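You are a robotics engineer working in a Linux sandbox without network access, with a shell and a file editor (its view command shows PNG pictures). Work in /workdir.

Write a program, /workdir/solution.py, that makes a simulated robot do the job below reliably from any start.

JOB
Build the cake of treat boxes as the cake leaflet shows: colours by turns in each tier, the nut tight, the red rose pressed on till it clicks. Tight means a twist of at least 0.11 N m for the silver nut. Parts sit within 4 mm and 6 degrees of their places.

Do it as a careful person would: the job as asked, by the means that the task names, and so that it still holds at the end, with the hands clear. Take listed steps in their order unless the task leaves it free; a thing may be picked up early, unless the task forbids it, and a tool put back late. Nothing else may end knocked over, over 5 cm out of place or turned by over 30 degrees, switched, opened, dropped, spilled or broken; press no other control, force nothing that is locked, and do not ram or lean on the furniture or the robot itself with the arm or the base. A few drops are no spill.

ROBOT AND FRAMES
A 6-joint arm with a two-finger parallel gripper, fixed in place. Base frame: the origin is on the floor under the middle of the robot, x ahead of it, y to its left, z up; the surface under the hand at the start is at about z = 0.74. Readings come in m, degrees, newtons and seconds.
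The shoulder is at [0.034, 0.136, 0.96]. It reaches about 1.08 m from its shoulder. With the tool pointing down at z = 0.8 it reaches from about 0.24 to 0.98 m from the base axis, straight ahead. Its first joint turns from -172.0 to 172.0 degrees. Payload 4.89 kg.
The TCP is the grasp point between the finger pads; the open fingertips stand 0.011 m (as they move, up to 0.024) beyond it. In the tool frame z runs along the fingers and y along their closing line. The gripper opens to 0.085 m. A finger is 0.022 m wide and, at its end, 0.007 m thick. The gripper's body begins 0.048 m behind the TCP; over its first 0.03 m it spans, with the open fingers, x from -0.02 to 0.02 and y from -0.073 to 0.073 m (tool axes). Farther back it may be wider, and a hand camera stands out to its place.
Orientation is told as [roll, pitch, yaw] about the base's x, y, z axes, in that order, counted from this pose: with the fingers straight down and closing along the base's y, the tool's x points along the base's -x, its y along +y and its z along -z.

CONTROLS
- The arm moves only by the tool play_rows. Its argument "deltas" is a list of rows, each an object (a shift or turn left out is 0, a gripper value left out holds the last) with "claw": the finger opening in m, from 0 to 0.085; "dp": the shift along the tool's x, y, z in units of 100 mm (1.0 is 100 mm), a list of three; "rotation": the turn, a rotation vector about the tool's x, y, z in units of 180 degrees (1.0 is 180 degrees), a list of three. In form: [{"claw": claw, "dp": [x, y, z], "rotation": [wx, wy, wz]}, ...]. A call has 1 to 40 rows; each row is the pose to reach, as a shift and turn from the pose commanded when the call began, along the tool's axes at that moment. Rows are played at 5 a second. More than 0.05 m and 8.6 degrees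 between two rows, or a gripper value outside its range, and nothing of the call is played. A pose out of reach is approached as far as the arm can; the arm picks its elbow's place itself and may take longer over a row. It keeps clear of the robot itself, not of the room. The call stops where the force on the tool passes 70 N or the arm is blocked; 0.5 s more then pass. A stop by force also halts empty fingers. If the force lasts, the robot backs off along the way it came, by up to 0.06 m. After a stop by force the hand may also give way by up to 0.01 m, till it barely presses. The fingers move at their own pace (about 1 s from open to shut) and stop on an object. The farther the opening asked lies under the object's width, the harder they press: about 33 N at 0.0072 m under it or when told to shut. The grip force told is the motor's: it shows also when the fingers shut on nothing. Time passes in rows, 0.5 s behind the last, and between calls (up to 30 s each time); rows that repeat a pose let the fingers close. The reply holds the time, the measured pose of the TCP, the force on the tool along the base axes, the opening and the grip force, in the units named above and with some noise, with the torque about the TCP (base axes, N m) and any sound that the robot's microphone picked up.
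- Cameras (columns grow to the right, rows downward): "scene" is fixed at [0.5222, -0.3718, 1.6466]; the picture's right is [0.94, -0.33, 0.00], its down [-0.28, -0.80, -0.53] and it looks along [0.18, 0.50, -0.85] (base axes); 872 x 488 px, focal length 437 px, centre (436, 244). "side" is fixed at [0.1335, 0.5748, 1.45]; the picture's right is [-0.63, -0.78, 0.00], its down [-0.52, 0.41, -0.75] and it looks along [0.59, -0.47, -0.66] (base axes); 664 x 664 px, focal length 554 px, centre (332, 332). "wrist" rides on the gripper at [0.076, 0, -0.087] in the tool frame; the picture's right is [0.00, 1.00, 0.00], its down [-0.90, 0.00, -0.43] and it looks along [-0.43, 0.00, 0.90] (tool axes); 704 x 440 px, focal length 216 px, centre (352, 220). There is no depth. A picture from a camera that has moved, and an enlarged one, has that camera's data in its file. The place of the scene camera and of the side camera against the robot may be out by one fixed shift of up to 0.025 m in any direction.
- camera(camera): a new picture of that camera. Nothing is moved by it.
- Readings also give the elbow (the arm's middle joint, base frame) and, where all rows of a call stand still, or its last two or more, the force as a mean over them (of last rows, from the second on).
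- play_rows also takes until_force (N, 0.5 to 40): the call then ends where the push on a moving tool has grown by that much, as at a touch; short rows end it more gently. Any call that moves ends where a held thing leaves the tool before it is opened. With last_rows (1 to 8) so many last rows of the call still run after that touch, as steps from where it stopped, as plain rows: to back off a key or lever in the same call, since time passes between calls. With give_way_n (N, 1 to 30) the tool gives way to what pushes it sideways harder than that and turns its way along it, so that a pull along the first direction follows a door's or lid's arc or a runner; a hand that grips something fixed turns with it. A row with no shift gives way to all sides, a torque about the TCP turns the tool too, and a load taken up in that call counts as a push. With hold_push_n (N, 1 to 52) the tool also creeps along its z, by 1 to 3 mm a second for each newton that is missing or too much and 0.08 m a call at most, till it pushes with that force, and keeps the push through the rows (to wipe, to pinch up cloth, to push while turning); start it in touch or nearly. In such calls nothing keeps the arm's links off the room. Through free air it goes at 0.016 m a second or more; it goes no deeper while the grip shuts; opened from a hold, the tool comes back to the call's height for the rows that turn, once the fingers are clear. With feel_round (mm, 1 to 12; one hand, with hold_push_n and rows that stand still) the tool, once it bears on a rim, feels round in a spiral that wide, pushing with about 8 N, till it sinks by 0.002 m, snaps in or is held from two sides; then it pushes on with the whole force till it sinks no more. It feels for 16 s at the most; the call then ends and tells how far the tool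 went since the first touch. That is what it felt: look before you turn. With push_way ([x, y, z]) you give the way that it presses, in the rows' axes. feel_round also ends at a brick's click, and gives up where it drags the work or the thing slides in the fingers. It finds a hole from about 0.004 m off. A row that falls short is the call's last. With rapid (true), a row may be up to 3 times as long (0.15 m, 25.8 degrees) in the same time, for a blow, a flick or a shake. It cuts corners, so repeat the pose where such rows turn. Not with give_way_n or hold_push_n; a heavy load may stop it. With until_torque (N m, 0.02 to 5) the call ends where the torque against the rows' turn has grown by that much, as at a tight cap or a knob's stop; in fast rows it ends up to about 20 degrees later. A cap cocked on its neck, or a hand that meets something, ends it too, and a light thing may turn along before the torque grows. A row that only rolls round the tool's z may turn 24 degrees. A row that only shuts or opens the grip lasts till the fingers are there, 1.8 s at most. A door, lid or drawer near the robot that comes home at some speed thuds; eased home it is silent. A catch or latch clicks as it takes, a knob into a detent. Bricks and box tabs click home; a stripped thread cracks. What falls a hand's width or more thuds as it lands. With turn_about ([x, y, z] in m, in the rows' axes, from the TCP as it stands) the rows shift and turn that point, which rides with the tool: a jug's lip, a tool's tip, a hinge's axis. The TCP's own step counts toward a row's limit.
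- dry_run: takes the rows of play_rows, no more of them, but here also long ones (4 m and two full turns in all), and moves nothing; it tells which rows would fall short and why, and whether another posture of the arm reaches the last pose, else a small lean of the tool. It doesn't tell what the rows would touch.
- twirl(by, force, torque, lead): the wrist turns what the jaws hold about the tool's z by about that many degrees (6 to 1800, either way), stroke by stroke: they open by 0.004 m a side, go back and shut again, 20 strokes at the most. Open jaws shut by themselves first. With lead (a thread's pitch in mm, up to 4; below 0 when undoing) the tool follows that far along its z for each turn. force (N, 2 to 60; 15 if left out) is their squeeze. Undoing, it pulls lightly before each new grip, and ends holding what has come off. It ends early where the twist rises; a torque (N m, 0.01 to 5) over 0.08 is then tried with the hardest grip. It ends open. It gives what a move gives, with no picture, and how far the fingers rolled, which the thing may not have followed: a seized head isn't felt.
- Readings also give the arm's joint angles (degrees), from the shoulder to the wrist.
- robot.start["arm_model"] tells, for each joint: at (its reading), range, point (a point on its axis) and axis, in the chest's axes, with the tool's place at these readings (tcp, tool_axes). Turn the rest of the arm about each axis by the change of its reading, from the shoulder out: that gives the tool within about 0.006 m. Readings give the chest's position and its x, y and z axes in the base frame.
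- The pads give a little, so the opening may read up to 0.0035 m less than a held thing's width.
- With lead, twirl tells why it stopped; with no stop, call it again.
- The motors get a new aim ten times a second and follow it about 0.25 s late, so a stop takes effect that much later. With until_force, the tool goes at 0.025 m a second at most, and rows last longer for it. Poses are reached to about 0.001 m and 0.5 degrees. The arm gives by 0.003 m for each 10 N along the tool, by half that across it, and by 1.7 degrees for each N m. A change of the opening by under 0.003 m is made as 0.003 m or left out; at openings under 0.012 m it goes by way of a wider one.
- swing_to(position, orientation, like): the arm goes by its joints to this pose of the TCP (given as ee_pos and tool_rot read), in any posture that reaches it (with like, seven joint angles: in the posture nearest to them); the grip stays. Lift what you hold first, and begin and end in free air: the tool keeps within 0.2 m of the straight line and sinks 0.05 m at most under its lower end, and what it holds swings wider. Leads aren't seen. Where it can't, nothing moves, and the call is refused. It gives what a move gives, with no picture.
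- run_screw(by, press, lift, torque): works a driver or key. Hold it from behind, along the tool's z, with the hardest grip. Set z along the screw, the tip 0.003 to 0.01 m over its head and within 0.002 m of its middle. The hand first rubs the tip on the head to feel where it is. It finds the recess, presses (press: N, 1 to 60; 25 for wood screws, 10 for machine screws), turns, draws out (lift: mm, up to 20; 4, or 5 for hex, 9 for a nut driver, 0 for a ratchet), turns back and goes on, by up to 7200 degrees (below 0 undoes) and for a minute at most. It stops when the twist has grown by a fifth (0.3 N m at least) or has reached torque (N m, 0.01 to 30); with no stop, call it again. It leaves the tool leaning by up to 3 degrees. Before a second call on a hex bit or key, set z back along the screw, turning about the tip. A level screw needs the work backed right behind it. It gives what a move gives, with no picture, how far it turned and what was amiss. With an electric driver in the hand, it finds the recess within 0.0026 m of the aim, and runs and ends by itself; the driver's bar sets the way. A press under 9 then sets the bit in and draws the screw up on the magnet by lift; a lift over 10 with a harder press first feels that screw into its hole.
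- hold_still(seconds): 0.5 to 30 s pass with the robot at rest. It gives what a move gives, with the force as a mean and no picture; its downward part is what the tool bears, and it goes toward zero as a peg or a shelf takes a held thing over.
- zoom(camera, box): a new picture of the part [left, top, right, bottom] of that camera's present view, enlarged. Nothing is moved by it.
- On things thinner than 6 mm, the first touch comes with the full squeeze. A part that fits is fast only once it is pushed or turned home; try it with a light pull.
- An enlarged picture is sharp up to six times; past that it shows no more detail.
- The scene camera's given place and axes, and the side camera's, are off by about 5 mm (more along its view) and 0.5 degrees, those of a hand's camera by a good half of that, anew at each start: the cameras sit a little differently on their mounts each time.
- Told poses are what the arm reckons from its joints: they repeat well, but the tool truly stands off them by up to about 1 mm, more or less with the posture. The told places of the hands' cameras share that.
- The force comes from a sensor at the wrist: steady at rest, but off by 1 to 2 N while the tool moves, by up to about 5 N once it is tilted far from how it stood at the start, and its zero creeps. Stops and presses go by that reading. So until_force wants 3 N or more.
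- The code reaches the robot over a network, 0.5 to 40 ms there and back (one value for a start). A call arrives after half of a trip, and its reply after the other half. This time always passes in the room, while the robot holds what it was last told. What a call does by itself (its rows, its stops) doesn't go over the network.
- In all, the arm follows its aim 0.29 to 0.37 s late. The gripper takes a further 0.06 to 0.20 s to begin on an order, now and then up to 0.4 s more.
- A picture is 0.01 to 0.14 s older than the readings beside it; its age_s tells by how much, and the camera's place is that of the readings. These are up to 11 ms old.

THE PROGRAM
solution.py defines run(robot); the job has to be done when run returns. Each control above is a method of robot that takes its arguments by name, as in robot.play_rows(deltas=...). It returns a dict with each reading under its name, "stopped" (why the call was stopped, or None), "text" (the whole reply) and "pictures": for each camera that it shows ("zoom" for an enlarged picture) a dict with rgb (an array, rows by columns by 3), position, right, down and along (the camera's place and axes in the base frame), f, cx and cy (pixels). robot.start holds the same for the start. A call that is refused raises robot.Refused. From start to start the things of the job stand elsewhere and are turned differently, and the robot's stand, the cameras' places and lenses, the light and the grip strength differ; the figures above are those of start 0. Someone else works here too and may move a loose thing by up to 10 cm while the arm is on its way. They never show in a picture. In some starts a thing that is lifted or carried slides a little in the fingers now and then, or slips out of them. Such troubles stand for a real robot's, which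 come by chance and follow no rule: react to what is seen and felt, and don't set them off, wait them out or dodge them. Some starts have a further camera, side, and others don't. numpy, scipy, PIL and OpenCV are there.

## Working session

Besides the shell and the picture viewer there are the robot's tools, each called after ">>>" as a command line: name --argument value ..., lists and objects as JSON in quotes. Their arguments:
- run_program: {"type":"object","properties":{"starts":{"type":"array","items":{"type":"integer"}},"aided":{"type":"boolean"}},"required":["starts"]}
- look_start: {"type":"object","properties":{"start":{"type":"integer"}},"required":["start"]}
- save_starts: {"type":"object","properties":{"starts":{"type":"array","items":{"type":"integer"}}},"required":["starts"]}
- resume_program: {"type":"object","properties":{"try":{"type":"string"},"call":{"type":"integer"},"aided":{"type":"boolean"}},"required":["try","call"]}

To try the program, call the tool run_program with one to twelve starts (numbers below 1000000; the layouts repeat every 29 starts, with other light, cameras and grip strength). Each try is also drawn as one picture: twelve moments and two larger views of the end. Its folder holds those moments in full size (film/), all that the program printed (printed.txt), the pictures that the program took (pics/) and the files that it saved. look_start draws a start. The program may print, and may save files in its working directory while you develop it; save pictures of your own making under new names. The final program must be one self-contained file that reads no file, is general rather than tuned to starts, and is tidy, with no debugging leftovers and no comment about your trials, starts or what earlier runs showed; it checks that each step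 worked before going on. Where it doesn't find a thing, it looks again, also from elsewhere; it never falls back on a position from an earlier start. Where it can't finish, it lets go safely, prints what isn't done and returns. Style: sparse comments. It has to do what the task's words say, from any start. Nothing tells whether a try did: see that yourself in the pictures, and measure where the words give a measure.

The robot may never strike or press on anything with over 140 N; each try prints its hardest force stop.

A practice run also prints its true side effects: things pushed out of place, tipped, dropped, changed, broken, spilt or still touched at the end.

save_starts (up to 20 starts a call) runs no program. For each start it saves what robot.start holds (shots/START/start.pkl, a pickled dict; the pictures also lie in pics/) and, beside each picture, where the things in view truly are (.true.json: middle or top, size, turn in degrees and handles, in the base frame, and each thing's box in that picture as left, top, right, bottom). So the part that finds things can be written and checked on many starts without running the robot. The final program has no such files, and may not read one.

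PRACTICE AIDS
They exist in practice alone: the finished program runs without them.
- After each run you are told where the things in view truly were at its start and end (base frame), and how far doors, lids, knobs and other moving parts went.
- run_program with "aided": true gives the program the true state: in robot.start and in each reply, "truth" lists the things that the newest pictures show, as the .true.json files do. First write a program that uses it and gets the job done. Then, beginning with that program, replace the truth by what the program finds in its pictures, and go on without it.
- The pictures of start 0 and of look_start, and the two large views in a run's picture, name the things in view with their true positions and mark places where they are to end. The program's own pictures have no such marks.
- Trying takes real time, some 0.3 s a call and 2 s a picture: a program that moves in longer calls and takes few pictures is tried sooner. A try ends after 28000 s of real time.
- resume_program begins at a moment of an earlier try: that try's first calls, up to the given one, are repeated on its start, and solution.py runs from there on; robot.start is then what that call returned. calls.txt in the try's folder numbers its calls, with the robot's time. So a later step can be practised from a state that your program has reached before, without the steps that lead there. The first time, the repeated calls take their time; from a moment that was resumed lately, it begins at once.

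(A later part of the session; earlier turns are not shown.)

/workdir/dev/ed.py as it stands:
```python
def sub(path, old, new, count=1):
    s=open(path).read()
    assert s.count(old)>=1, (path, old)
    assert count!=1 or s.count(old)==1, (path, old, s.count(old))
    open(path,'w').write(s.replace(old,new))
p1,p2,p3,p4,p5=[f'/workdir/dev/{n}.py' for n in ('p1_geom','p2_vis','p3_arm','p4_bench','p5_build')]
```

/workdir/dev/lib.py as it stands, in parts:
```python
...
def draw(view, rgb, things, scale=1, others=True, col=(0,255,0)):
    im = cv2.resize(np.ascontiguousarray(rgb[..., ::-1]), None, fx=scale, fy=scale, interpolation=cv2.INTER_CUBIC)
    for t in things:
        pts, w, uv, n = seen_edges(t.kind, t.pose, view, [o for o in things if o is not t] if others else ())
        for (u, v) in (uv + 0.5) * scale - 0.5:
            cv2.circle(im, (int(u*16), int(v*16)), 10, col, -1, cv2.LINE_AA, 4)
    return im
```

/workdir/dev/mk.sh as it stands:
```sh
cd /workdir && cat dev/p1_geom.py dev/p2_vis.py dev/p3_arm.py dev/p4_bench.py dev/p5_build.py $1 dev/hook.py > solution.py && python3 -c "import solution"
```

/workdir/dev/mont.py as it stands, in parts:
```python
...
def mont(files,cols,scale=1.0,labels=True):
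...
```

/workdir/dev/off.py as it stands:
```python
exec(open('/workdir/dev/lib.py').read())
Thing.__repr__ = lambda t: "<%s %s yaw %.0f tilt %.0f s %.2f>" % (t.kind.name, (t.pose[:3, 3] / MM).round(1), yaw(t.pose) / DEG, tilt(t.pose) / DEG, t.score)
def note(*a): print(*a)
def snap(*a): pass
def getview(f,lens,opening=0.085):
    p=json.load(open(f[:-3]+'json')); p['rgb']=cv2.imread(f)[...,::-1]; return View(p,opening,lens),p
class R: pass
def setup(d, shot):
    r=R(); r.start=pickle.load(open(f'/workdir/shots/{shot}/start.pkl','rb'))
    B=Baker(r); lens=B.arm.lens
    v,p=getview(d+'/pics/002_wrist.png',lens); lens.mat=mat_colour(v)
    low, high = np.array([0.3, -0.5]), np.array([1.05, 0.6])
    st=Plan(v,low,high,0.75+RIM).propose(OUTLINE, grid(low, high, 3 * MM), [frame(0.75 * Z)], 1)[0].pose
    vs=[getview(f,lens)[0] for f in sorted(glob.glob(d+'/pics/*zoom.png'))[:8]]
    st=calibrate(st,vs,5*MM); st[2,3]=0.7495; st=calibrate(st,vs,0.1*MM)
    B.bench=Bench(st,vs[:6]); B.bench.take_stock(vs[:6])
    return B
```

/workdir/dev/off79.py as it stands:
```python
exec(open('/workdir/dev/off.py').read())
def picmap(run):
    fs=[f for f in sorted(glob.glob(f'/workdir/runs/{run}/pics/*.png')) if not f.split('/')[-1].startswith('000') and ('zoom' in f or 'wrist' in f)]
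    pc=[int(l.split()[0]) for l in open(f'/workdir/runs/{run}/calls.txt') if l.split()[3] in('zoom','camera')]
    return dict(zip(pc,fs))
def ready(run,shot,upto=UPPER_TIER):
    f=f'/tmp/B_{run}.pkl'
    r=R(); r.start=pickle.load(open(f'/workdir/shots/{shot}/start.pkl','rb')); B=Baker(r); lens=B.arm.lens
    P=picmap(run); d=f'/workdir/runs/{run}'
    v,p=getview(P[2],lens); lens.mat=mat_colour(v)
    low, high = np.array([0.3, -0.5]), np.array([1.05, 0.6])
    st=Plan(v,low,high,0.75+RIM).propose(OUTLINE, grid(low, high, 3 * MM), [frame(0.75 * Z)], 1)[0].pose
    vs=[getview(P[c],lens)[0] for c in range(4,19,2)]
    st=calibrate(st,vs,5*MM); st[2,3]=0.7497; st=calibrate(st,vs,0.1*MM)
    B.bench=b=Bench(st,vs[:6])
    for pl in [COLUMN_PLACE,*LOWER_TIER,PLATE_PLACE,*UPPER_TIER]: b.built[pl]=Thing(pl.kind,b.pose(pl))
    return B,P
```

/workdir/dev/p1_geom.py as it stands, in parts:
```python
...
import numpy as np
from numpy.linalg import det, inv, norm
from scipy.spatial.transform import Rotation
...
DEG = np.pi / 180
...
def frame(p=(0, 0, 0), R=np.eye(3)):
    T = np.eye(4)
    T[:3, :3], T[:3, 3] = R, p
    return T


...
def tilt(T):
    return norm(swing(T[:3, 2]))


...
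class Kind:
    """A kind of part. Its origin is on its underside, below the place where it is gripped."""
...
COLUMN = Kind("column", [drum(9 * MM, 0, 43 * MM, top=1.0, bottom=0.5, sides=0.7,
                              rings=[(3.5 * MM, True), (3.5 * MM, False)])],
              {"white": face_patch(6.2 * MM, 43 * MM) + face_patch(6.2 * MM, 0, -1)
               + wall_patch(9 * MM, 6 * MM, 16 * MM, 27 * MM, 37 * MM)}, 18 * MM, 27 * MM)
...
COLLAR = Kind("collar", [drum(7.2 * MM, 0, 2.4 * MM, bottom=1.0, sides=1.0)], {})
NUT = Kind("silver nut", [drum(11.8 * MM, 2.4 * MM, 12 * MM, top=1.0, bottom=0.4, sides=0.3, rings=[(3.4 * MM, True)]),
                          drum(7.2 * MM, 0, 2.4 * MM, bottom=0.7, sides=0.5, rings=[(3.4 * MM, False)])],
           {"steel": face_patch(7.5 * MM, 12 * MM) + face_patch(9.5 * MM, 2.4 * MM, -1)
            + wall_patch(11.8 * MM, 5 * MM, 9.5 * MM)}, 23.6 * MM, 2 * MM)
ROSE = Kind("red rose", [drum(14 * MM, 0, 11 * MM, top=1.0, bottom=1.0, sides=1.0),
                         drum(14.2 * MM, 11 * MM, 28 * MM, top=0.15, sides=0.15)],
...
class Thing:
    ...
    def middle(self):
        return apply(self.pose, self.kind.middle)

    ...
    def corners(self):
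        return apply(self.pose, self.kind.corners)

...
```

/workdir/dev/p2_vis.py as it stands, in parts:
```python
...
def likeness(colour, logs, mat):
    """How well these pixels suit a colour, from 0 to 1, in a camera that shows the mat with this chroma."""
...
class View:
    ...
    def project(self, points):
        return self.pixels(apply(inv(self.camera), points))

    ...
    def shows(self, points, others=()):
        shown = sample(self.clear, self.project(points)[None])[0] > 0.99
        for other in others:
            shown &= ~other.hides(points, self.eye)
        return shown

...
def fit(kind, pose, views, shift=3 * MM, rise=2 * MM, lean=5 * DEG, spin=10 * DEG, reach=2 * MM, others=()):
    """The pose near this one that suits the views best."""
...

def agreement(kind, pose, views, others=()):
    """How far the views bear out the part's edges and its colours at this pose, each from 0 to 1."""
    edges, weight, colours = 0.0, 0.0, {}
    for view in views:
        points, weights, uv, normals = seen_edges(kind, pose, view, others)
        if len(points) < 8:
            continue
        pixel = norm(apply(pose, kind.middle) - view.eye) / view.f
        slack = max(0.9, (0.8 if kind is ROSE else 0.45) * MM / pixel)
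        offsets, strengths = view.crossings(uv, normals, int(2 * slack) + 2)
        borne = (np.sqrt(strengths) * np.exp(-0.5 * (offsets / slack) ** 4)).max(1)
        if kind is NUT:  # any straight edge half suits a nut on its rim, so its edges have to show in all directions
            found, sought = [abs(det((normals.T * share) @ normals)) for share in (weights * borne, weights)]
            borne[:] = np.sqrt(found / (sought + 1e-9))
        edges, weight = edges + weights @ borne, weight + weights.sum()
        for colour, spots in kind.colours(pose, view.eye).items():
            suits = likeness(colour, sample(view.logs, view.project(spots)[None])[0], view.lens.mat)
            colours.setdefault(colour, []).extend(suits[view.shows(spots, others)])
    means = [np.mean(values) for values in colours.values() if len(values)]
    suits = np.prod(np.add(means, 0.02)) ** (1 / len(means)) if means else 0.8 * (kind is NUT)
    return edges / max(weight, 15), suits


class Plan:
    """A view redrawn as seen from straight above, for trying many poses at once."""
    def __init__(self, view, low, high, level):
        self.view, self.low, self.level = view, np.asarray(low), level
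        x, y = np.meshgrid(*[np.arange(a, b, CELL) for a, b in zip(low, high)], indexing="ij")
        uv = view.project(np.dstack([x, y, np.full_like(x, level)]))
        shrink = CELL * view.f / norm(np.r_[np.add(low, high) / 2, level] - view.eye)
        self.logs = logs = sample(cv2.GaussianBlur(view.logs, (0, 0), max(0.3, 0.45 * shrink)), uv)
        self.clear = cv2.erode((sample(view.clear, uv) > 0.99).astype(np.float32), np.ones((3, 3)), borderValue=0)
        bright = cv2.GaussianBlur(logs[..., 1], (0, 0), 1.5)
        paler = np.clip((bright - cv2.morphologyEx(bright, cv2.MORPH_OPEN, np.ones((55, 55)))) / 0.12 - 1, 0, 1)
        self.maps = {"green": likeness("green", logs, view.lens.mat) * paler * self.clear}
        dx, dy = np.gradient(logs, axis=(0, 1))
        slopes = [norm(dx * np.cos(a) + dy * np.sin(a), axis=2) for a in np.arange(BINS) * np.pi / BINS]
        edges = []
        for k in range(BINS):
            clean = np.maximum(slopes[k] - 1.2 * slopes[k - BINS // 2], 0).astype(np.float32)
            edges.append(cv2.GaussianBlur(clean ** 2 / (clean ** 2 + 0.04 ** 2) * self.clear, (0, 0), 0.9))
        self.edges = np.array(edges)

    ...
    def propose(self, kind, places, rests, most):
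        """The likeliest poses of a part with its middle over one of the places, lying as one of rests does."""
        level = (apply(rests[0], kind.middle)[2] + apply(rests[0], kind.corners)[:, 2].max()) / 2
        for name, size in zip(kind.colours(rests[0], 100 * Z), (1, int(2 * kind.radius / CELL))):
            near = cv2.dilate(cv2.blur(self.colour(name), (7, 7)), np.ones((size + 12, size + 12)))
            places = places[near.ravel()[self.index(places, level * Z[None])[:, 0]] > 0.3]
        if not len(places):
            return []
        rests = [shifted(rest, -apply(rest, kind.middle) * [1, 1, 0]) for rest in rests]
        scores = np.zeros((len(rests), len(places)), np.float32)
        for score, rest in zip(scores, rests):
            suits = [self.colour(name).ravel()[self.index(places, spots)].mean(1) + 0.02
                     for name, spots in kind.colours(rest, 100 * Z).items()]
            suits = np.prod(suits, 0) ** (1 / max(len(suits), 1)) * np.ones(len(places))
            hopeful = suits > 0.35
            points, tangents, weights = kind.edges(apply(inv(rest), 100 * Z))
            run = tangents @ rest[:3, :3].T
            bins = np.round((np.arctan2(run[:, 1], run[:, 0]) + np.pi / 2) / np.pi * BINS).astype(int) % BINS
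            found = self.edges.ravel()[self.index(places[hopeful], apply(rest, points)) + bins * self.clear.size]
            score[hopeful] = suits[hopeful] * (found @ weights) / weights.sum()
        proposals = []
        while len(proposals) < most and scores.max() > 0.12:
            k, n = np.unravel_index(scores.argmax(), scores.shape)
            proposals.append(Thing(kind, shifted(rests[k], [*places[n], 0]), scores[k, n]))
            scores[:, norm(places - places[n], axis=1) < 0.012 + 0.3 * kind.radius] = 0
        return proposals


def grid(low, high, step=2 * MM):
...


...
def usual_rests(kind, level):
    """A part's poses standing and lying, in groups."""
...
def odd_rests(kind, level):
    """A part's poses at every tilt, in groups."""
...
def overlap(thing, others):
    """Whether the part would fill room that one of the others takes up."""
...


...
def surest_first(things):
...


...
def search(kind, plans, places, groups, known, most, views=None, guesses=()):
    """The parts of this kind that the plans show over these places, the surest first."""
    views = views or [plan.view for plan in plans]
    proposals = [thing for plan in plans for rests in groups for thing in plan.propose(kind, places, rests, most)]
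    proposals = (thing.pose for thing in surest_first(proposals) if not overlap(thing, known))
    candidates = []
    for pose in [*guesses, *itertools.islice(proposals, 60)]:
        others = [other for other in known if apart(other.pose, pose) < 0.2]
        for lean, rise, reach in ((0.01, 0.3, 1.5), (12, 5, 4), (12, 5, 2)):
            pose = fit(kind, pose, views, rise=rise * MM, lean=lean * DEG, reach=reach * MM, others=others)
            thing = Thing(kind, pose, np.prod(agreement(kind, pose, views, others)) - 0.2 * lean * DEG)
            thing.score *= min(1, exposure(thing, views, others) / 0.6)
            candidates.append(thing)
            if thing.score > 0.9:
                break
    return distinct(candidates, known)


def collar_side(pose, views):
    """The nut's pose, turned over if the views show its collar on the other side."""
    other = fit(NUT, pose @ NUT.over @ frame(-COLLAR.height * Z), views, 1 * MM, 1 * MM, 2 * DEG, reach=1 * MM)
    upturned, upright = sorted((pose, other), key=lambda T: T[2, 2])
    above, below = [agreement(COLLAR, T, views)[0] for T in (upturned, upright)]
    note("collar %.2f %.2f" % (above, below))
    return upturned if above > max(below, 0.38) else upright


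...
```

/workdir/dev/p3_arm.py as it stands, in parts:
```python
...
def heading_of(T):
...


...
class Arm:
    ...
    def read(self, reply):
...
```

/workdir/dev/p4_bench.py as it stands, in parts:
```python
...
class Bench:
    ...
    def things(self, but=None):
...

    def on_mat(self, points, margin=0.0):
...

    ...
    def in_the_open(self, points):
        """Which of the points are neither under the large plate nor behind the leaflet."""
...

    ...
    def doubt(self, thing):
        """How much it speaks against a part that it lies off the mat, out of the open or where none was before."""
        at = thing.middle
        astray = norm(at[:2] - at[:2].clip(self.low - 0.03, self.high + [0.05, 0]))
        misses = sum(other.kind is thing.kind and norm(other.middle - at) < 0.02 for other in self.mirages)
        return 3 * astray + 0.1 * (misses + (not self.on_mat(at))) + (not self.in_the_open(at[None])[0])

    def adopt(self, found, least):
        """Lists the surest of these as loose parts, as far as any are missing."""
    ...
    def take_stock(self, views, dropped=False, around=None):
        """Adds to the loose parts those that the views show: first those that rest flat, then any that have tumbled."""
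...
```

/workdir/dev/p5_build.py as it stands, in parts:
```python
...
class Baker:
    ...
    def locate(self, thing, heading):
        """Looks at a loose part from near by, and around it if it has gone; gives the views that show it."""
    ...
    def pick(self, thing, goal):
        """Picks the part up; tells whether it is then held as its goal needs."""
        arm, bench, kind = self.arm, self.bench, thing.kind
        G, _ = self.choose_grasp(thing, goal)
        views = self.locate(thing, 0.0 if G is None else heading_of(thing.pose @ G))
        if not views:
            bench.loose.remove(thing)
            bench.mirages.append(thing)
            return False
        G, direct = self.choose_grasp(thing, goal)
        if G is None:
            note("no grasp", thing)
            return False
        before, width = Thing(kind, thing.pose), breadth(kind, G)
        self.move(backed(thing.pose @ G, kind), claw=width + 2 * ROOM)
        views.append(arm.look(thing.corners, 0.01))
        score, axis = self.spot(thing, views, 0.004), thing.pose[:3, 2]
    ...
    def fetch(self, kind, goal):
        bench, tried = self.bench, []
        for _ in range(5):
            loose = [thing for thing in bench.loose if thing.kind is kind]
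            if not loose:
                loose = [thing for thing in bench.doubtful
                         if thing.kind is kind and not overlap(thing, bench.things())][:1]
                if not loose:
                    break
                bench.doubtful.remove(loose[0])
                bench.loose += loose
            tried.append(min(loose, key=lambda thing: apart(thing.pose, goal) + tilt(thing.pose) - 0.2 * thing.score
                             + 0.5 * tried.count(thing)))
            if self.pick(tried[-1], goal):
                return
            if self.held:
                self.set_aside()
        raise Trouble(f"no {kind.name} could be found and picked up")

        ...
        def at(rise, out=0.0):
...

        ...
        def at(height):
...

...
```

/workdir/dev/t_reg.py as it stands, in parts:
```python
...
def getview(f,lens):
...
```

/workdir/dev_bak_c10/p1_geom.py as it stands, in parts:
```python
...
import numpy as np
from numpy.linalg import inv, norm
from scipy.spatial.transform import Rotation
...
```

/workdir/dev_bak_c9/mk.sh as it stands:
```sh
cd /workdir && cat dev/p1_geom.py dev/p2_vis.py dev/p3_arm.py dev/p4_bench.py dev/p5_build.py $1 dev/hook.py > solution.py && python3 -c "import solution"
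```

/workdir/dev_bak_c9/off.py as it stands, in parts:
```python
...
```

View /workdir/pics/m.png

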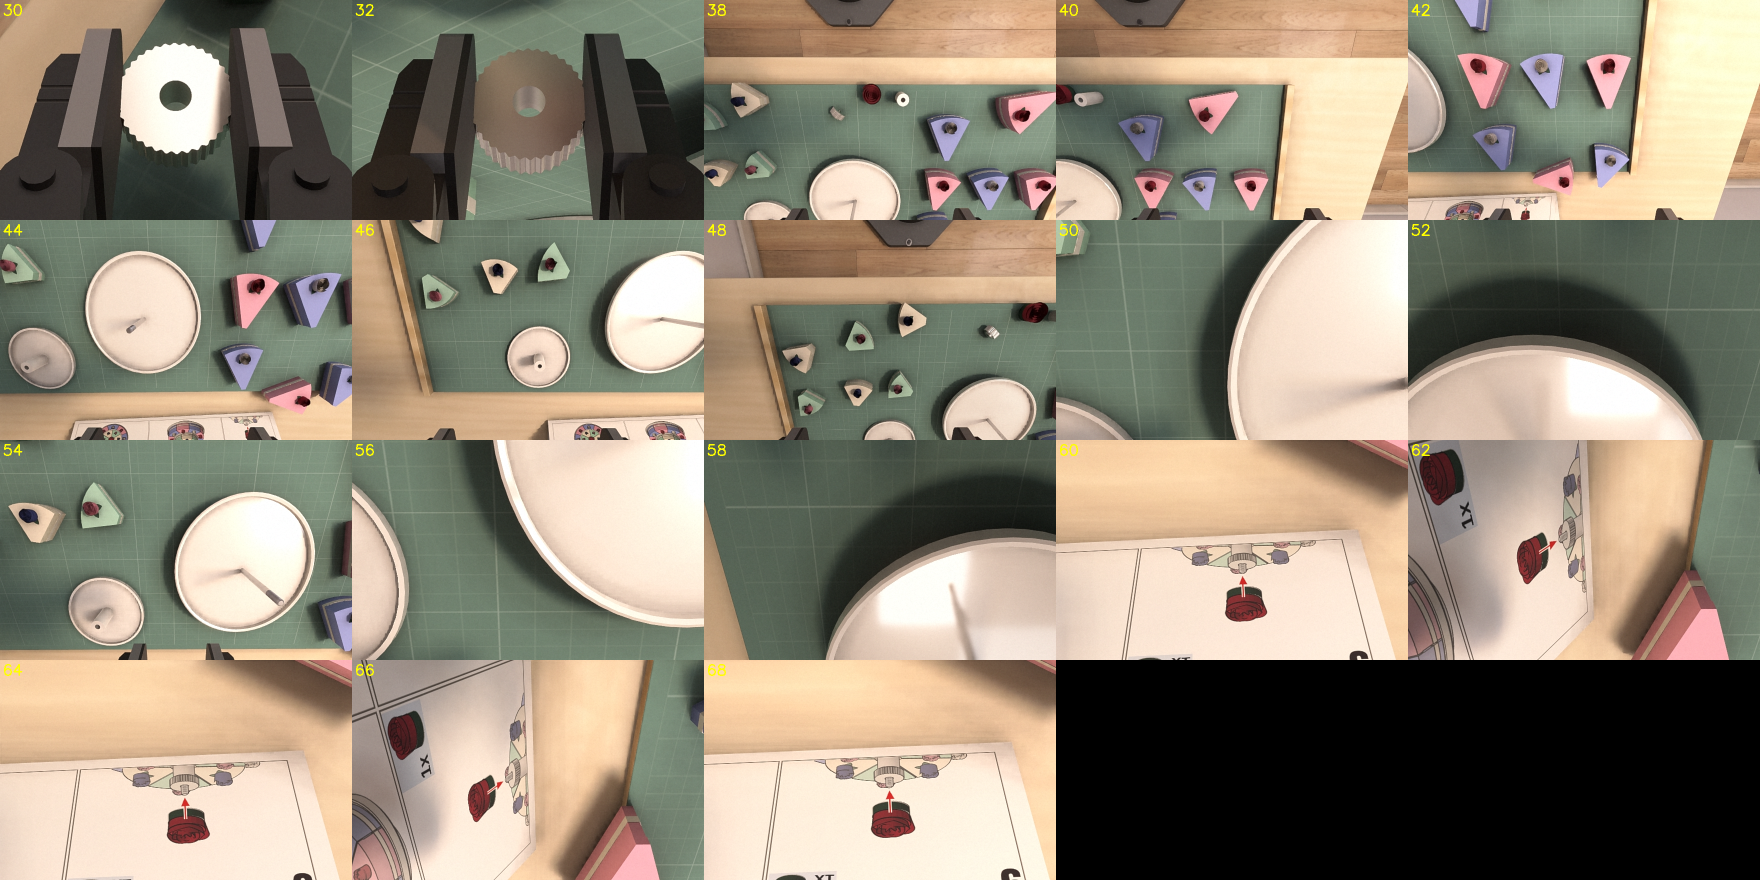

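```bash
cd /workdir && cat > dev/t_n3.py <<'EOF'
exec(open('/workdir/dev/off79.py').read())
B,P=ready('049_start3',3); b=B.bench; lens=B.arm.lens; b.built={}
V=lambda c,o=0.085:getview(P[c],lens,o)[0]
ims=[]
for c0 in (38,90,154,206):
    vs=[V(c) for c in range(c0,c0+11,2)]
    c=np.array([0.4874,0.0519])
    plans=[Plan(v,c-0.07,c+0.07,b.level+0.03) for v in vs]
    for g in (usual_rests(NUT,b.level),odd_rests(NUT,b.level-0.005)):
        props=surest_first([t for p in plans for r in g for t in p.propose(NUT,grid(c-0.02,c+0.02),r,1)])
        f=search(NUT,plans,grid(c-0.02,c+0.02),g,[],1)
        print(c0,props[:1],f[:1])
    if f:
      for k,v in enumerate(vs):
        if v.shows(f[0].middle[None])[0]:
            print('   ',k,np.array(agreement(NUT,f[0].pose,[v])))
            p=getview(P[c0+2*k],lens)[1]
            im=draw(v,p['rgb'],[f[0]],4); u,w=(v.project(f[0].middle)*4).astype(int); im=cv2.copyMakeBorder(im,100,100,100,100,0); ims.append(im[w:w+200,u:u+200])
cv2.imwrite('/workdir/pics/m.png',mont(ims,8,1))
EOF
ls shots | head -50 | tr '\n' ' '; export OMP_NUM_THREADS=1 OPENBLAS_NUM_THREADS=1; python3 dev/t_n3.py
```

```text
0 1 10 11 116 117 118 119 12 120 121 122 123 124 125 126 127 128 129 13 130 131 132 133 134 135 136 137 138 139 14 140 141 142 143 144 145 146 147 148 149 15 150 151 152 153 154 155 156 157 leaflet 1.00 [64.  0.  0.] 3.0
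38 [<silver nut [485.6  51.7 761.5] yaw 135 tilt 90 s 0.68>] [<silver nut [486.1  52.3 761.4] yaw 139 tilt 90 s 0.67>]
38 [<silver nut [485.6  49.7 756.5] yaw -135 tilt 90 s 0.66>] [<silver nut [486.1  52.5 760.7] yaw -132 tilt 89 s 0.65>]
    0 [0.67 1.02]
    5 [0.68 1.02]
90 [<silver nut [486.2  52.2 761.5] yaw 142 tilt 90 s 0.64>] [<silver nut [486.6  52.2 760.1] yaw 140 tilt 90 s 0.80>]
90 [<silver nut [490.6  54.9 756.5] yaw -120 tilt 90 s 0.62>] [<silver nut [486.6  52.3 760. ] yaw -131 tilt 90 s 0.80>]
    0 [0.92 1.02]
    1 [0.77 1.02]
154 [<silver nut [483.6  49.7 761.5] yaw 135 tilt 90 s 0.67>] [<silver nut [486.5  52.8 761.2] yaw 139 tilt 90 s 0.65>]
154 [<silver nut [485.6  51.7 756.5] yaw -135 tilt 90 s 0.67>] [<silver nut [486.9  51.6 761.4] yaw -132 tilt 97 s 0.62>]
    0 [0.74 1.02]
    1 [0.69 1.02]
    5 [0.57 1.02]
206 [<silver nut [486.2  52.2 761.5] yaw 142 tilt 90 s 0.63>] [<silver nut [486.4  52.6 761.1] yaw 139 tilt 90 s 0.75>]
206 [<silver nut [485.6  51.7 756.5] yaw -135 tilt 90 s 0.65>] [<silver nut [486.3  52.5 760.5] yaw -139 tilt 90 s 0.73>]
    0 [0.81 1.02]
    5 [0.76 1.02]
```

View /workdir/pics/m.png

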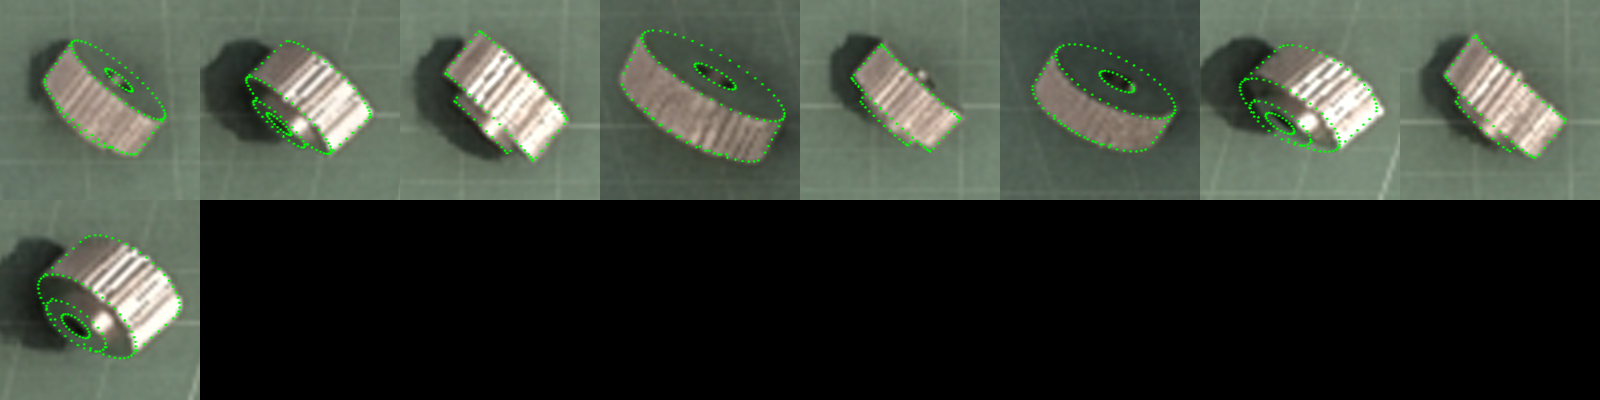

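```bash
cd /workdir && python3 - <<'EOF'
exec(open('dev/ed.py').read())
sub(p2,'''        if kind is NUT:  # any straight edge half suits a nut on its rim, so its edges have to show in all directions
            found, sought = [abs(det((normals.T * share) @ normals)) for share in (weights * borne, weights)]
            borne[:] = np.sqrt(found / (sought + 1e-9))
        edges, weight = edges + weights @ borne, weight + weights.sum()
''','''        edges += weights.sum() * all_round(borne, weights, normals) if kind is NUT else weights @ borne
        weight += weights.sum()
''')
sub(p2,'''def agreement(kind''','''def all_round(borne, weights, directions):
    """A mean of how well edges are borne out that stays low if they all run one way, as along the table's edge."""
    moments = weights[:, None] * directions[:, [0, 1, 0]] * directions[:, [0, 1, 1]]
    found, sought = [np.abs(m[..., 0] * m[..., 1] - m[..., 2] ** 2) for m in (borne @ moments, moments.sum(0))]
    return np.sqrt(found / (sought + 1e-9))


def agreement(kind''')
sub(p2,"suits[hopeful] * (found @ weights) / weights.sum()","suits[hopeful] * all_round(found, weights, run)")
sub(p1,"from numpy.linalg import det, inv, norm","from numpy.linalg import inv, norm")
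sub(p5,'''            if not loose:
                loose = [thing for thing in bench.doubtful
                         if thing.kind is kind and not overlap(thing, bench.things())][:1]
                if not loose:
                    break
                bench.doubtful.remove(loose[0])
                bench.loose += loose
''','''            doubtful = [thing for thing in bench.doubtful if thing.kind is kind and not overlap(thing, bench.things())]
            if doubtful and all(tried.count(thing) > 1 for thing in loose):
                loose = doubtful[:1]
                bench.doubtful.remove(loose[0])
                bench.loose += loose
            if not loose:
                break
''')
EOF
cat dev/t_reg.py
cat > dev/t_n3b.py <<'EOF'
exec(open('/workdir/dev/off79.py').read())
import time
if sys.argv[1]=='a':
  B,P=ready('049_start3',3); b=B.bench; lens=B.arm.lens; b.built={}
  V=lambda c,o=0.085:getview(P[c],lens,o)[0]
  for c0 in (38,90,154,206):
    b.loose=[]; t=time.time(); b.take_stock([V(c) for c in range(c0,c0+11,2)],dropped=c0>40)
    print(c0,'%.0fs'%(time.time()-t),len(b.loose),[t for t in b.loose+b.doubtful if t.kind in(NUT,COLUMN)],flush=True)
else:
  for run,cs in (('046_start79',(466,)),('047_start79',(447,))):
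    B,P=ready(run,21); b=B.bench; lens=B.arm.lens
    V=lambda c,o=0.085:getview(P[c],lens,o)[0]
    for c0 in cs:
        b.loose=[]; t=time.time(); b.take_stock([V(c) for c in range(c0,c0+11,2)],dropped=True)
        print(run,c0,'%.0fs'%(time.time()-t),len(b.loose),[t for t in b.loose+b.doubtful if t.kind in(NUT,COLUMN)],flush=True)
EOF
export OMP_NUM_THREADS=1 OPENBLAS_NUM_THREADS=1; python3 dev/t_n3b.py a > /tmp/a.txt & python3 dev/t_n3b.py b; wait; cat /tmp/a.txt
```

```text
# usage: t_reg.py SRC GAIN PART [starts]
import sys
SRC,GAIN,PART=sys.argv[1],float(sys.argv[2]),sys.argv[3]
sys.path.insert(0,'/workdir/dev')
from util import *
for _f in ('p1_geom','p2_vis','p3_arm','p4_bench','p5_build'): exec(compile(open(f'/workdir/{SRC}/{_f}.py').read(), _f, 'exec'))
np.set_printoptions(precision=2, suppress=True, linewidth=200)
Thing.__repr__ = lambda t: "<%s %s y%.0f t%.0f s%.2f>" % (t.kind.name, (t.middle / MM).round(0), yaw(t.pose) / DEG, tilt(t.pose) / DEG, t.score)
def note(*a): pass
def getview(f,lens):
    p=json.load(open(f[:-3]+'json')); im=cv2.imread(f)[...,::-1]
    if GAIN!=1: im=np.clip(im*G,0,255).astype(np.uint8)
    p['rgb']=im; return View(p,0.085,lens)
runs={}
for d in sorted(glob.glob('/workdir/runs/0[1-9]*_start*')):
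    if os.path.exists(d+'/pics/002_wrist.png') and len(glob.glob(d+'/pics/*zoom.png'))>12: runs[int(d.split('start')[1])]=d
keys=sorted(runs)
if len(sys.argv)>4: keys=[int(k) for k in sys.argv[4].split(',')]
if PART!='all': keys=keys[int(PART)::2]
NAMES={'cake column':COLUMN,'small cake plate':PLATE,'large blue wedge box':BLUE,'large pink wedge box':PINK,'small green wedge box':GREEN,'small cream wedge box':CREAM}
import time
for k in keys:
    d=runs[k]; lens=Lens(); t0=time.process_time()
    fs=sorted(glob.glob(d+'/pics/*zoom.png'))[:8]
    G=GAIN/np.mean([np.median(cv2.imread(f)[...,1]) for f in fs[:6]])
    try:
        v=getview(d+'/pics/002_wrist.png',lens); lens.mat=mat_colour(v)
        low, high = np.array([0.3, -0.5]), np.array([1.05, 0.6])
        found=Plan(v,low,high,0.75+RIM).propose(OUTLINE, grid(low, high, 3 * MM), [frame(0.75 * Z)], 1)[0]
        vs=[getview(f,lens) for f in fs]
        st=calibrate(found.pose,vs,5*MM); ag=agreement(STAND,st,vs[6:])[0]; st[2,3]=0.7495; st=calibrate(st,vs,0.1*MM)
        b=Bench(st,vs[:6]) if SRC=='dev' else Bench(st,*mat_corners(vs[:6],st)); b.take_stock(vs[:6])
    except Exception as e:
        print(k,'EXC',repr(e)); continue
    truth={}
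    for f in glob.glob(f'/workdir/shots/{k%29}/pics/*.true.json'):
        for x in json.load(open(f))['things']:
            if x['name'] in NAMES: truth[tuple(x['centre'])]=NAMES[x['name']]
    miss=[(kind.name,c) for c,kind in truth.items() if not any(t.kind is kind and norm(t.middle-c)<0.009 for t in b.loose)]
    false=[t for t in b.loose if t.kind not in (NUT,ROSE) and not any(t.kind is kind and norm(t.middle-c)<0.009 for c,kind in truth.items())]
    nr=[t for t in b.loose if t.kind in (NUT,ROSE)]
    odd=[t for t in nr if t.score<0.6]+[kind.name+' missing' for kind in (NUT,ROSE) if b.missing(kind)]
    print(k,'stand %.2f %.2f min %.2f cpu %.0f'%(found.score,ag,min(t.score for t in b.loose),time.process_time()-t0),'NR',*[(t.middle[:2]/MM).round() for t in nr],*(['MISS',miss] if miss else []),*(['FALSE',false] if false else []),*(['ODD',odd] if odd else []),flush=True)
leaflet 1.00 [52.  0.  0.] 8.0
046_start79 466 82s 2 [<silver nut [665.7  -7.4 863. ] yaw 133 tilt 73 s 0.50>, <silver nut [527.4 122.6 762.1] yaw 86 tilt 97 s 0.49>, <silver nut [600.2  15.5 861.1] yaw -168 tilt 83 s 0.48>, <silver nut [ 446.3 -380.5  755.5] yaw -0 tilt 75 s 0.39>]
leaflet 1.00 [52.  0.  0.] 8.0
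047_start79 447 10s 2 [<silver nut [666.1 -66.9 760.4] yaw 97 tilt 84 s 0.67>, <silver nut [ 450.2 -384.1  751.9] yaw -88 tilt 72 s 0.31>, <silver nut [437.3 419.3 755. ] yaw 175 tilt 80 s 0.25>, <silver nut [ 773. -393.  762.] yaw 90 tilt 104 s 0.22>]
leaflet 1.00 [64.  0.  0.] 3.0
38 41s 18 [<column [456.5 163.1 749.5] yaw -1 tilt 0 s 0.94>, <silver nut [486.1  52.3 761.4] yaw 139 tilt 90 s 0.67>, <column [ 355.3 -317.9  756.8] yaw 6 tilt 95 s 0.61>, <column [839.2 290.2 761. ] yaw -79 tilt 99 s 0.48>, <column [854.3 -45.8 759.4] yaw -78 tilt 100 s 0.39>, <silver nut [846.6 268.1 749.7] yaw -2 tilt 0 s 0.48>, <silver nut [835.4 252.9 751.5] yaw -5 tilt 26 s 0.39>, <silver nut [ 387.1 -316.5  762.3] yaw 0 tilt 93 s 0.36>]
90 85s 18 [<column [456.7 163.1 749.3] yaw -0 tilt 0 s 0.92>, <silver nut [ 513.1 -273.2  811.5] yaw -81 tilt 90 s 0.59>, <column [844.  250.6 758.7] yaw 92 tilt 90 s 0.49>, <column [849.7 114.9 758.7] yaw -87 tilt 90 s 0.36>, <column [ 711.9 -127.   758.9] yaw -71 tilt 90 s 0.34>, <silver nut [613.3 458.  753.8] yaw 180 tilt 60 s 0.51>, <silver nut [476.8  60.7 757. ] yaw 42 tilt 90 s 0.48>, <silver nut [777.9 389.3 783.8] yaw -154 tilt 60 s 0.48>]
154 38s 18 [<column [456.3 163.3 749.5] yaw -1 tilt 0 s 0.89>, <silver nut [486.5  52.8 761.1] yaw 139 tilt 90 s 0.66>, <column [ 717.8 -124.9  758.5] yaw -82 tilt 90 s 0.53>, <column [847.8 265.3 758.7] yaw -88 tilt 90 s 0.48>, <column [ 703.5 -124.6  749.7] yaw -1 tilt 0 s 0.39>, <silver nut [621.9 464.6 761.5] yaw -102 tilt 90 s 0.57>, <silver nut [845.9 267.8 749.7] yaw -2 tilt 0 s 0.43>, <silver nut [843.9 286.6 747.1] yaw -2 tilt 15 s 0.41>]
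206 39s 18 [<column [456.5 163.2 749.6] yaw -0 tilt 0 s 0.94>, <silver nut [486.4  52.6 761.1] yaw 139 tilt 90 s 0.75>, <column [842.1 301.  758.6] yaw -90 tilt 90 s 0.42>, <column [845.5 265.7 753.5] yaw -83 tilt 94 s 0.41>, <column [ 719.7 -124.3  758.2] yaw -81 tilt 90 s 0.38>, <silver nut [838.6 286.  752.2] yaw 1 tilt 28 s 0.43>, <silver nut [846.9 268.1 749.6] yaw -4 tilt 0 s 0.40>, <silver nut [611.4 467.  761.6] yaw -92 tilt 90 s 0.38>]
```

```bash
cd /workdir && python3 - <<'EOF'
exec(open('dev/ed.py').read())
sub(p2,'''        self.maps = {"green": likeness("green", logs, view.lens.mat) * paler * self.clear}
''','''        broad = cv2.morphologyEx(1 - likeness("mat", logs, view.lens.mat), cv2.MORPH_OPEN, np.ones((25, 25)))
        self.maps = {name: likeness(name, logs, view.lens.mat) * weight * self.clear
                     for name, weight in (("green", paler), ("steel", 1 - 0.4 * broad))}
''')
sub(p4,'''        misses = sum(other.kind is thing.kind and norm(other.middle - at) < 0.02 for other in self.mirages)
        return 3 * astray + 0.1 * (misses + (not self.on_mat(at))) + (not self.in_the_open(at[None])[0])
''','''        misses = sum(other.kind is thing.kind and norm(other.middle - at) < 0.02 for other in self.mirages)
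        aloft = not self.on_mat(at, 0.012) or thing.corners[:, 2].min() > self.level + 0.01
        return 3 * astray + 0.1 * (misses + aloft) + (not self.in_the_open(at[None])[0])
''')
EOF
export OMP_NUM_THREADS=1 OPENBLAS_NUM_THREADS=1; sed -i 's/if t.kind in(NUT,COLUMN)/if t.kind is NUT/' dev/t_n3b.py; python3 dev/t_n3b.py a > /tmp/a.txt & python3 dev/t_n3b.py b; wait; cat /tmp/a.txt
```

```text
leaflet 1.00 [52.  0.  0.] 8.0
046_start79 466 66s 2 [<silver nut [527.4 122.6 762.1] yaw 86 tilt 97 s 0.49>, <silver nut [665.7  -7.4 863. ] yaw 133 tilt 73 s 0.40>, <silver nut [ 446.3 -380.5  755.5] yaw -0 tilt 75 s 0.39>, <silver nut [648.4 121.5 761.6] yaw -106 tilt 90 s 0.34>]
leaflet 1.00 [52.  0.  0.] 8.0
047_start79 447 31s 2 [<silver nut [666.1 -66.9 760.3] yaw -172 tilt 84 s 0.68>, <silver nut [ 450.5 -382.3  755.5] yaw 1 tilt 75 s 0.37>, <silver nut [645.8 -52.9 751.6] yaw 60 tilt 52 s 0.29>, <silver nut [426.3 406.6 761.5] yaw 1 tilt 98 s 0.29>]
leaflet 1.00 [64.  0.  0.] 3.0
38 38s 18 [<silver nut [486.1  52.3 761.4] yaw 139 tilt 90 s 0.67>, <silver nut [846.6 268.1 749.7] yaw -2 tilt 0 s 0.48>, <silver nut [ 711.7 -133.1  761.6] yaw -3 tilt 90 s 0.35>, <silver nut [600.7 199.2 761.8] yaw 85 tilt 90 s 0.28>]
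90 73s 18 [<silver nut [ 513.1 -273.2  811.5] yaw -81 tilt 90 s 0.49>, <silver nut [476.8  60.7 757. ] yaw 42 tilt 90 s 0.48>, <silver nut [ 523.8 -264.7  811.6] yaw 159 tilt 90 s 0.48>, <silver nut [787.9 400.3 749.6] yaw 86 tilt 74 s 0.39>]
154 35s 18 [<silver nut [486.5  52.8 761.1] yaw 139 tilt 90 s 0.66>, <silver nut [603.4 468.6 761.6] yaw -87 tilt 90 s 0.51>, <silver nut [847.2 275.6 747.9] yaw -7 tilt 10 s 0.42>, <silver nut [732.5 404.2 761.3] yaw -72 tilt 82 s 0.32>]
206 36s 18 [<silver nut [486.4  52.6 761.1] yaw 139 tilt 90 s 0.75>, <silver nut [846.9 268.1 749.6] yaw -4 tilt 0 s 0.40>, <silver nut [611.4 467.  761.6] yaw -92 tilt 90 s 0.38>]
```

```bash
cd /workdir && cat > dev/t_n3c.py <<'EOF'
exec(open('/workdir/dev/off79.py').read())
B,P=ready('049_start3',3); b=B.bench; lens=B.arm.lens; b.built={}
V=lambda c,o=0.085:getview(P[c],lens,o)[0]
_s=search
def search(kind,plans,places,groups,known,most,*a):
    r=_s(kind,plans,places,groups,known,most,*a)
    if kind is NUT:
        c=np.array([0.4864,0.0522])
        print('places near',(norm(places-c,axis=1)<0.005).sum(),len(groups))
        for k,p in enumerate(plans):
            for g in groups[:2]: print(k,p.propose(kind,places,g,most))
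        print('R',r[:4]); print([t for t in known if norm(t.middle[:2]-c)<0.07]); raise SystemExit
    return r
b.take_stock([V(c) for c in range(90,101,2)])
EOF
export OMP_NUM_THREADS=1 OPENBLAS_NUM_THREADS=1; python3 dev/t_n3c.py | sed 's/silver nut//g'; grep -n "zoom" runs/049_start3/calls.txt | sed -n 38,52p | cut -c1-100
```

```text
leaflet 1.00 [64.  0.  0.] 3.0
places near 19 2
0 [< [453.5 174.6 749.7] yaw 0 tilt 0 s 0.63>, < [481.5  56.6 749.7] yaw 0 tilt 0 s 0.46>, < [ 607.5 -185.4  749.7] yaw 0 tilt 0 s 0.35>]
0 [< [476.8  60.2 761.5] yaw -38 tilt 90 s 0.61>, < [ 604.  -177.6  761.5] yaw -75 tilt 90 s 0.45>, < [471.2 -93.9 761.5] yaw -68 tilt 90 s 0.44>]
1 [< [453.5 152.6 749.7] yaw 0 tilt 0 s 0.62>, < [601.5 394.6 749.7] yaw 0 tilt 0 s 0.21>, < [647.5 410.6 749.7] yaw 0 tilt 0 s 0.18>]
1 [< [455.5 158.6 761.5] yaw -90 tilt 90 s 0.52>, < [600.  398.4 761.5] yaw -75 tilt 90 s 0.43>, < [467.2 330.1 761.5] yaw -68 tilt 90 s 0.38>]
2 [< [609.5 298.6 749.7] yaw 0 tilt 0 s 0.25>, < [605.5 396.6 749.7] yaw 0 tilt 0 s 0.24>, < [785.5 400.6 749.7] yaw 0 tilt 0 s 0.21>]
2 [< [619.8 298.3 761.5] yaw 135 tilt 90 s 0.41>, < [613.1 380.8 761.5] yaw 105 tilt 90 s 0.39>, < [656.5 217.4 761.5] yaw 120 tilt 90 s 0.33>]
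3 [< [ 721.5 -127.4  749.7] yaw 0 tilt 0 s 0.28>, < [603.5 202.6 749.7] yaw 0 tilt 0 s 0.25>, < [ 595.5 -187.4  749.7] yaw 0 tilt 0 s 0.25>]
3 [< [ 600.3 -193.4  761.5] yaw 97 tilt 90 s 0.41>, < [605.5 194.6 761.5] yaw 90 tilt 90 s 0.40>, < [ 602.  -165.1  761.5] yaw -23 tilt 90 s 0.39>]
4 [< [721.5 -97.4 749.7] yaw 0 tilt 0 s 0.26>, < [ 717.5 -119.4  749.7] yaw 0 tilt 0 s 0.21>, < [ 723.5 -139.4  749.7] yaw 0 tilt 0 s 0.18>]
4 [< [ 602.  -179.6  761.5] yaw -75 tilt 90 s 0.40>, < [ 715.5 -123.4  761.5] yaw 90 tilt 90 s 0.30>, < [ 863.8 -105.   761.5] yaw 112 tilt 90 s 0.29>]
5 [< [743.5 -97.4 749.7] yaw 0 tilt 0 s 0.32>, < [ 517.5 -291.4  749.7] yaw 0 tilt 0 s 0.29>, < [ 531.5 -281.4  749.7] yaw 0 tilt 0 s 0.24>]
5 [< [ 525.9 -278.7  761.5] yaw -53 tilt 90 s 0.40>, < [ 514.7 -297.4  761.5] yaw 82 tilt 90 s 0.36>, < [462.3 -53.5 761.5] yaw -98 tilt 90 s 0.34>]
R [< [476.3  59.5 761.6] yaw -32 tilt 90 s 0.46>, < [784.8 403.3 751.2] yaw 0 tilt 14 s 0.41>, < [ 862.9 -101.6  759.8] yaw 110 tilt 75 s 0.29>, < [610.6 381.4 759.8] yaw 104 tilt 79 s 0.17>]
[]
92:92 238.6 s zoom
94:94 241.3 s zoom
96:96 244.4 s zoom
98:98 247.5 s zoom
100:100 250.2 s zoom
102:102 283.3 s zoom
104:104 287.9 s zoom
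106:106 292.8 s zoom
108:108 295.3 s zoom
110:110 300.0 s zoom
112:112 302.8 s zoom
114:114 307.4 s zoom
116:116 312.7 s zoom
118:118 315.3 s zoom
120:120 320.0 s zoom
```

```bash
cd /workdir && python3 - <<'EOF'
exec(open('dev/ed.py').read())
sub(p2,'''    candidates = []
    for pose in [*guesses, *itertools.islice(proposals, 60)]:
''','''    poses, candidates = [*guesses, *itertools.islice(proposals, 60)], []
    for pose in poses + [pose @ NUT_FLIP for pose in poses if kind is NUT and tilt(pose) > 60 * DEG]:
''')
sub(p2,"fit(NUT, pose @ NUT.over @ frame(-COLLAR.height * Z), views,","fit(NUT, pose @ NUT_FLIP, views,")
sub(p1,'''ROSE = Kind(''','''NUT_FLIP = NUT.over @ frame(-COLLAR.height * Z)  # puts the collar on the other side
ROSE = Kind(''')
EOF
export OMP_NUM_THREADS=1 OPENBLAS_NUM_THREADS=1; python3 dev/t_n3b.py a > /tmp/a.txt & python3 dev/t_n3b.py b; wait; cat /tmp/a.txt
```

```text
leaflet 1.00 [52.  0.  0.] 8.0
046_start79 466 78s 2 [<silver nut [527.4 122.6 762.1] yaw 86 tilt 97 s 0.49>, <silver nut [665.7  -7.4 863. ] yaw 133 tilt 73 s 0.40>, <silver nut [ 446.3 -380.5  755.5] yaw -0 tilt 75 s 0.39>, <silver nut [648.4 121.5 761.6] yaw -106 tilt 90 s 0.34>]
leaflet 1.00 [52.  0.  0.] 8.0
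047_start79 447 12s 2 [<silver nut [666.  -66.9 760.4] yaw 96 tilt 84 s 0.67>, <silver nut [ 451.5 -392.6  764. ] yaw 87 tilt 104 s 0.33>, <silver nut [426.3 406.6 761.5] yaw 1 tilt 98 s 0.29>, <silver nut [739.7  39.1 761.5] yaw -155 tilt 90 s 0.26>]
leaflet 1.00 [64.  0.  0.] 3.0
38 35s 18 [<silver nut [486.1  52.3 761.4] yaw 139 tilt 90 s 0.67>, <silver nut [846.6 268.1 749.7] yaw -2 tilt 0 s 0.48>, <silver nut [ 726.9 -131.8  761.5] yaw -174 tilt 90 s 0.36>, <silver nut [600.7 199.2 761.8] yaw 85 tilt 90 s 0.28>]
90 32s 18 [<silver nut [486.6  52.1 760.1] yaw 139 tilt 90 s 0.79>, <silver nut [608.4 397.  769.3] yaw -66 tilt 91 s 0.31>, <silver nut [784.8 403.3 751.2] yaw 0 tilt 14 s 0.31>]
154 34s 18 [<silver nut [486.5  52.8 761.1] yaw 139 tilt 90 s 0.66>, <silver nut [603.4 468.6 761.6] yaw -87 tilt 90 s 0.51>, <silver nut [847.2 275.6 747.9] yaw -7 tilt 10 s 0.42>, <silver nut [737.6 392.2 765.2] yaw 97 tilt 85 s 0.40>]
206 36s 18 [<silver nut [486.4  52.6 761.1] yaw 139 tilt 90 s 0.75>, <silver nut [614.  453.  761.6] yaw 83 tilt 90 s 0.43>, <silver nut [846.9 268.1 749.6] yaw -4 tilt 0 s 0.40>]
```

```bash
cd /workdir && python3 - <<'EOF'
exec(open('dev/ed.py').read())
sub(p5,'''        views = self.locate(thing, 0.0 if G is None else heading_of(thing.pose @ G))
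        if not views:
            bench.loose.remove(thing)
            bench.mirages.append(thing)
''','''        expected = copy.copy(thing)
        views = self.locate(thing, 0.0 if G is None else heading_of(thing.pose @ G))
        if not views:
            bench.loose.remove(thing)
            bench.mirages.append(expected)
''')
EOF
sh dev/mk.sh dev/bodytest.py; export OMP_NUM_THREADS=1 OPENBLAS_NUM_THREADS=1; mkdir -p snap_c10 && cp dev/p*.py snap_c10/ && sed -i "s/if SRC=='dev' else/if SRC!='old' else/" dev/t_reg.py && (nohup python3 dev/t_reg.py snap_c10 1 all > /tmp/reg_c10.txt 2>&1 &)
```

```text
(no output)
```

>>> run_program --starts '[3,8]'

```text
start 3: the program ran to its end; ended at 583 s after 238 calls; force stops 0; side effects: none; picture: runs/050_start3/film.png
truly, at the start (base frame, m): cake column middle [0.457, 0.164, 0.771], turned 131.0 degrees; small cake plate middle [0.717, -0.112, 0.775], turned 60.0 degrees; large blue wedge box middle [0.728, 0.243, 0.777], turned -173.0 degrees; large pink wedge box middle [0.624, 0.241, 0.777], turned 171.0 degrees; large blue wedge box middle [0.52, 0.242, 0.777], turned -177.0 degrees; large pink wedge box middle [0.786, 0.334, 0.777], turned 90.0 degrees; large blue wedge box middle [0.624, 0.335, 0.777], turned -170.0 degrees; large pink wedge box middle [0.468, 0.367, 0.777], turned -59.0 degrees; large blue wedge box middle [0.765, 0.43, 0.777], turned 163.0 degrees; large pink wedge box middle [0.624, 0.426, 0.777], turned -177.0 degrees; small green wedge box middle [0.578, -0.093, 0.772], turned -114.0 degrees; small cream wedge box middle [0.59, -0.174, 0.772], turned 171.0 degrees; small green wedge box middle [0.608, -0.269, 0.772], turned 26.0 degrees; small cream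 wedge box middle [0.46, -0.08, 0.772], turned -93.0 degrees; small green wedge box middle [0.491, -0.168, 0.772], turned 123.0 degrees; small cream wedge box middle [0.517, -0.266, 0.772], turned -51.0 degrees
truly, at the end (base frame, m): cake column middle [0.527, 0.393, 0.771], turned -80.0 degrees; small cake plate middle [0.717, -0.112, 0.775], turned 60.0 degrees; large blue wedge box middle [0.728, 0.243, 0.777], turned -173.0 degrees; large pink wedge box middle [0.624, 0.241, 0.777], turned 171.0 degrees; large blue wedge box middle [0.52, 0.242, 0.777], turned -177.0 degrees; large pink wedge box middle [0.786, 0.334, 0.777], turned 91.0 degrees; large blue wedge box middle [0.624, 0.335, 0.777], turned -170.0 degrees; large pink wedge box middle [0.468, 0.367, 0.777], turned -59.0 degrees; large blue wedge box middle [0.765, 0.43, 0.777], turned 163.0 degrees; large pink wedge box middle [0.624, 0.426, 0.777], turned -177.0 degrees; small green wedge box middle [0.578, -0.093, 0.772], turned -114.0 degrees; small cream wedge box middle [0.59, -0.174, 0.772], turned 171.0 degrees; small green wedge box middle [0.608, -0.269, 0.772], turned 26.0 degrees; small cream wedge box middle [0.46, -0.08, 0.772], turned -93.0 degrees; small green wedge box middle [0.491, -0.168, 0.772], turned 123.0 degrees; small cream wedge box middle [0.517, -0.266, 0.772], turned -51.0 degrees

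start 8: the program ran to its end; ended at 596 s after 221 calls; force stops 0; side effects: none; picture: runs/050_start8/film.png
truly, at the start (base frame, m): cake column middle [0.64, 0.266, 0.771], turned -38.0 degrees; small cake plate middle [0.848, -0.22, 0.775], turned 0.0 degrees; large blue wedge box middle [0.859, 0.193, 0.777], turned 177.0 degrees; large pink wedge box middle [0.724, 0.191, 0.777], turned 171.0 degrees; large blue wedge box middle [0.62, 0.193, 0.777], turned -177.0 degrees; large pink wedge box middle [0.828, 0.284, 0.777], turned 176.0 degrees; large blue wedge box middle [0.724, 0.286, 0.777], turned -170.0 degrees; large pink wedge box middle [0.566, 0.343, 0.777], turned 167.0 degrees; large blue wedge box middle [0.851, 0.361, 0.777], turned 0.0 degrees; large pink wedge box middle [0.724, 0.377, 0.777], turned -177.0 degrees; small green wedge box middle [0.677, -0.117, 0.772], turned -89.0 degrees; small cream wedge box middle [0.739, -0.249, 0.772], turned -99.0 degrees; small green wedge box middle [0.76, -0.333, 0.772], turned -62.0 degrees; small cream wedge box middle [0.544, -0.126, 0.772], turned 167.0 degrees; small green wedge box middle [0.545, -0.236, 0.772], turned 19.0 degrees; small cream wedge box middle [0.583, -0.33, 0.772], turned 100.0 degrees
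truly, at the end (base frame, m): cake column middle [0.648, 0.363, 0.771], turned -110.0 degrees; small cake plate middle [0.848, -0.22, 0.775], turned 0.0 degrees; large blue wedge box middle [0.859, 0.193, 0.777], turned 177.0 degrees; large pink wedge box middle [0.724, 0.191, 0.777], turned 171.0 degrees; large blue wedge box middle [0.62, 0.193, 0.777], turned -177.0 degrees; large pink wedge box middle [0.828, 0.284, 0.777], turned 176.0 degrees; large blue wedge box middle [0.724, 0.286, 0.777], turned -170.0 degrees; large pink wedge box middle [0.566, 0.343, 0.777], turned 167.0 degrees; large blue wedge box middle [0.851, 0.361, 0.777], turned 0.0 degrees; large pink wedge box middle [0.724, 0.377, 0.777], turned -177.0 degrees; small green wedge box middle [0.677, -0.117, 0.772], turned -89.0 degrees; small cream wedge box middle [0.739, -0.249, 0.772], turned -99.0 degrees; small green wedge box middle [0.76, -0.333, 0.772], turned -62.0 degrees; small cream wedge box middle [0.544, -0.126, 0.772], turned 167.0 degrees; small green wedge box middle [0.545, -0.236, 0.772], turned 19.0 degrees; small cream wedge box middle [0.583, -0.33, 0.772], turned 100.0 degrees
```

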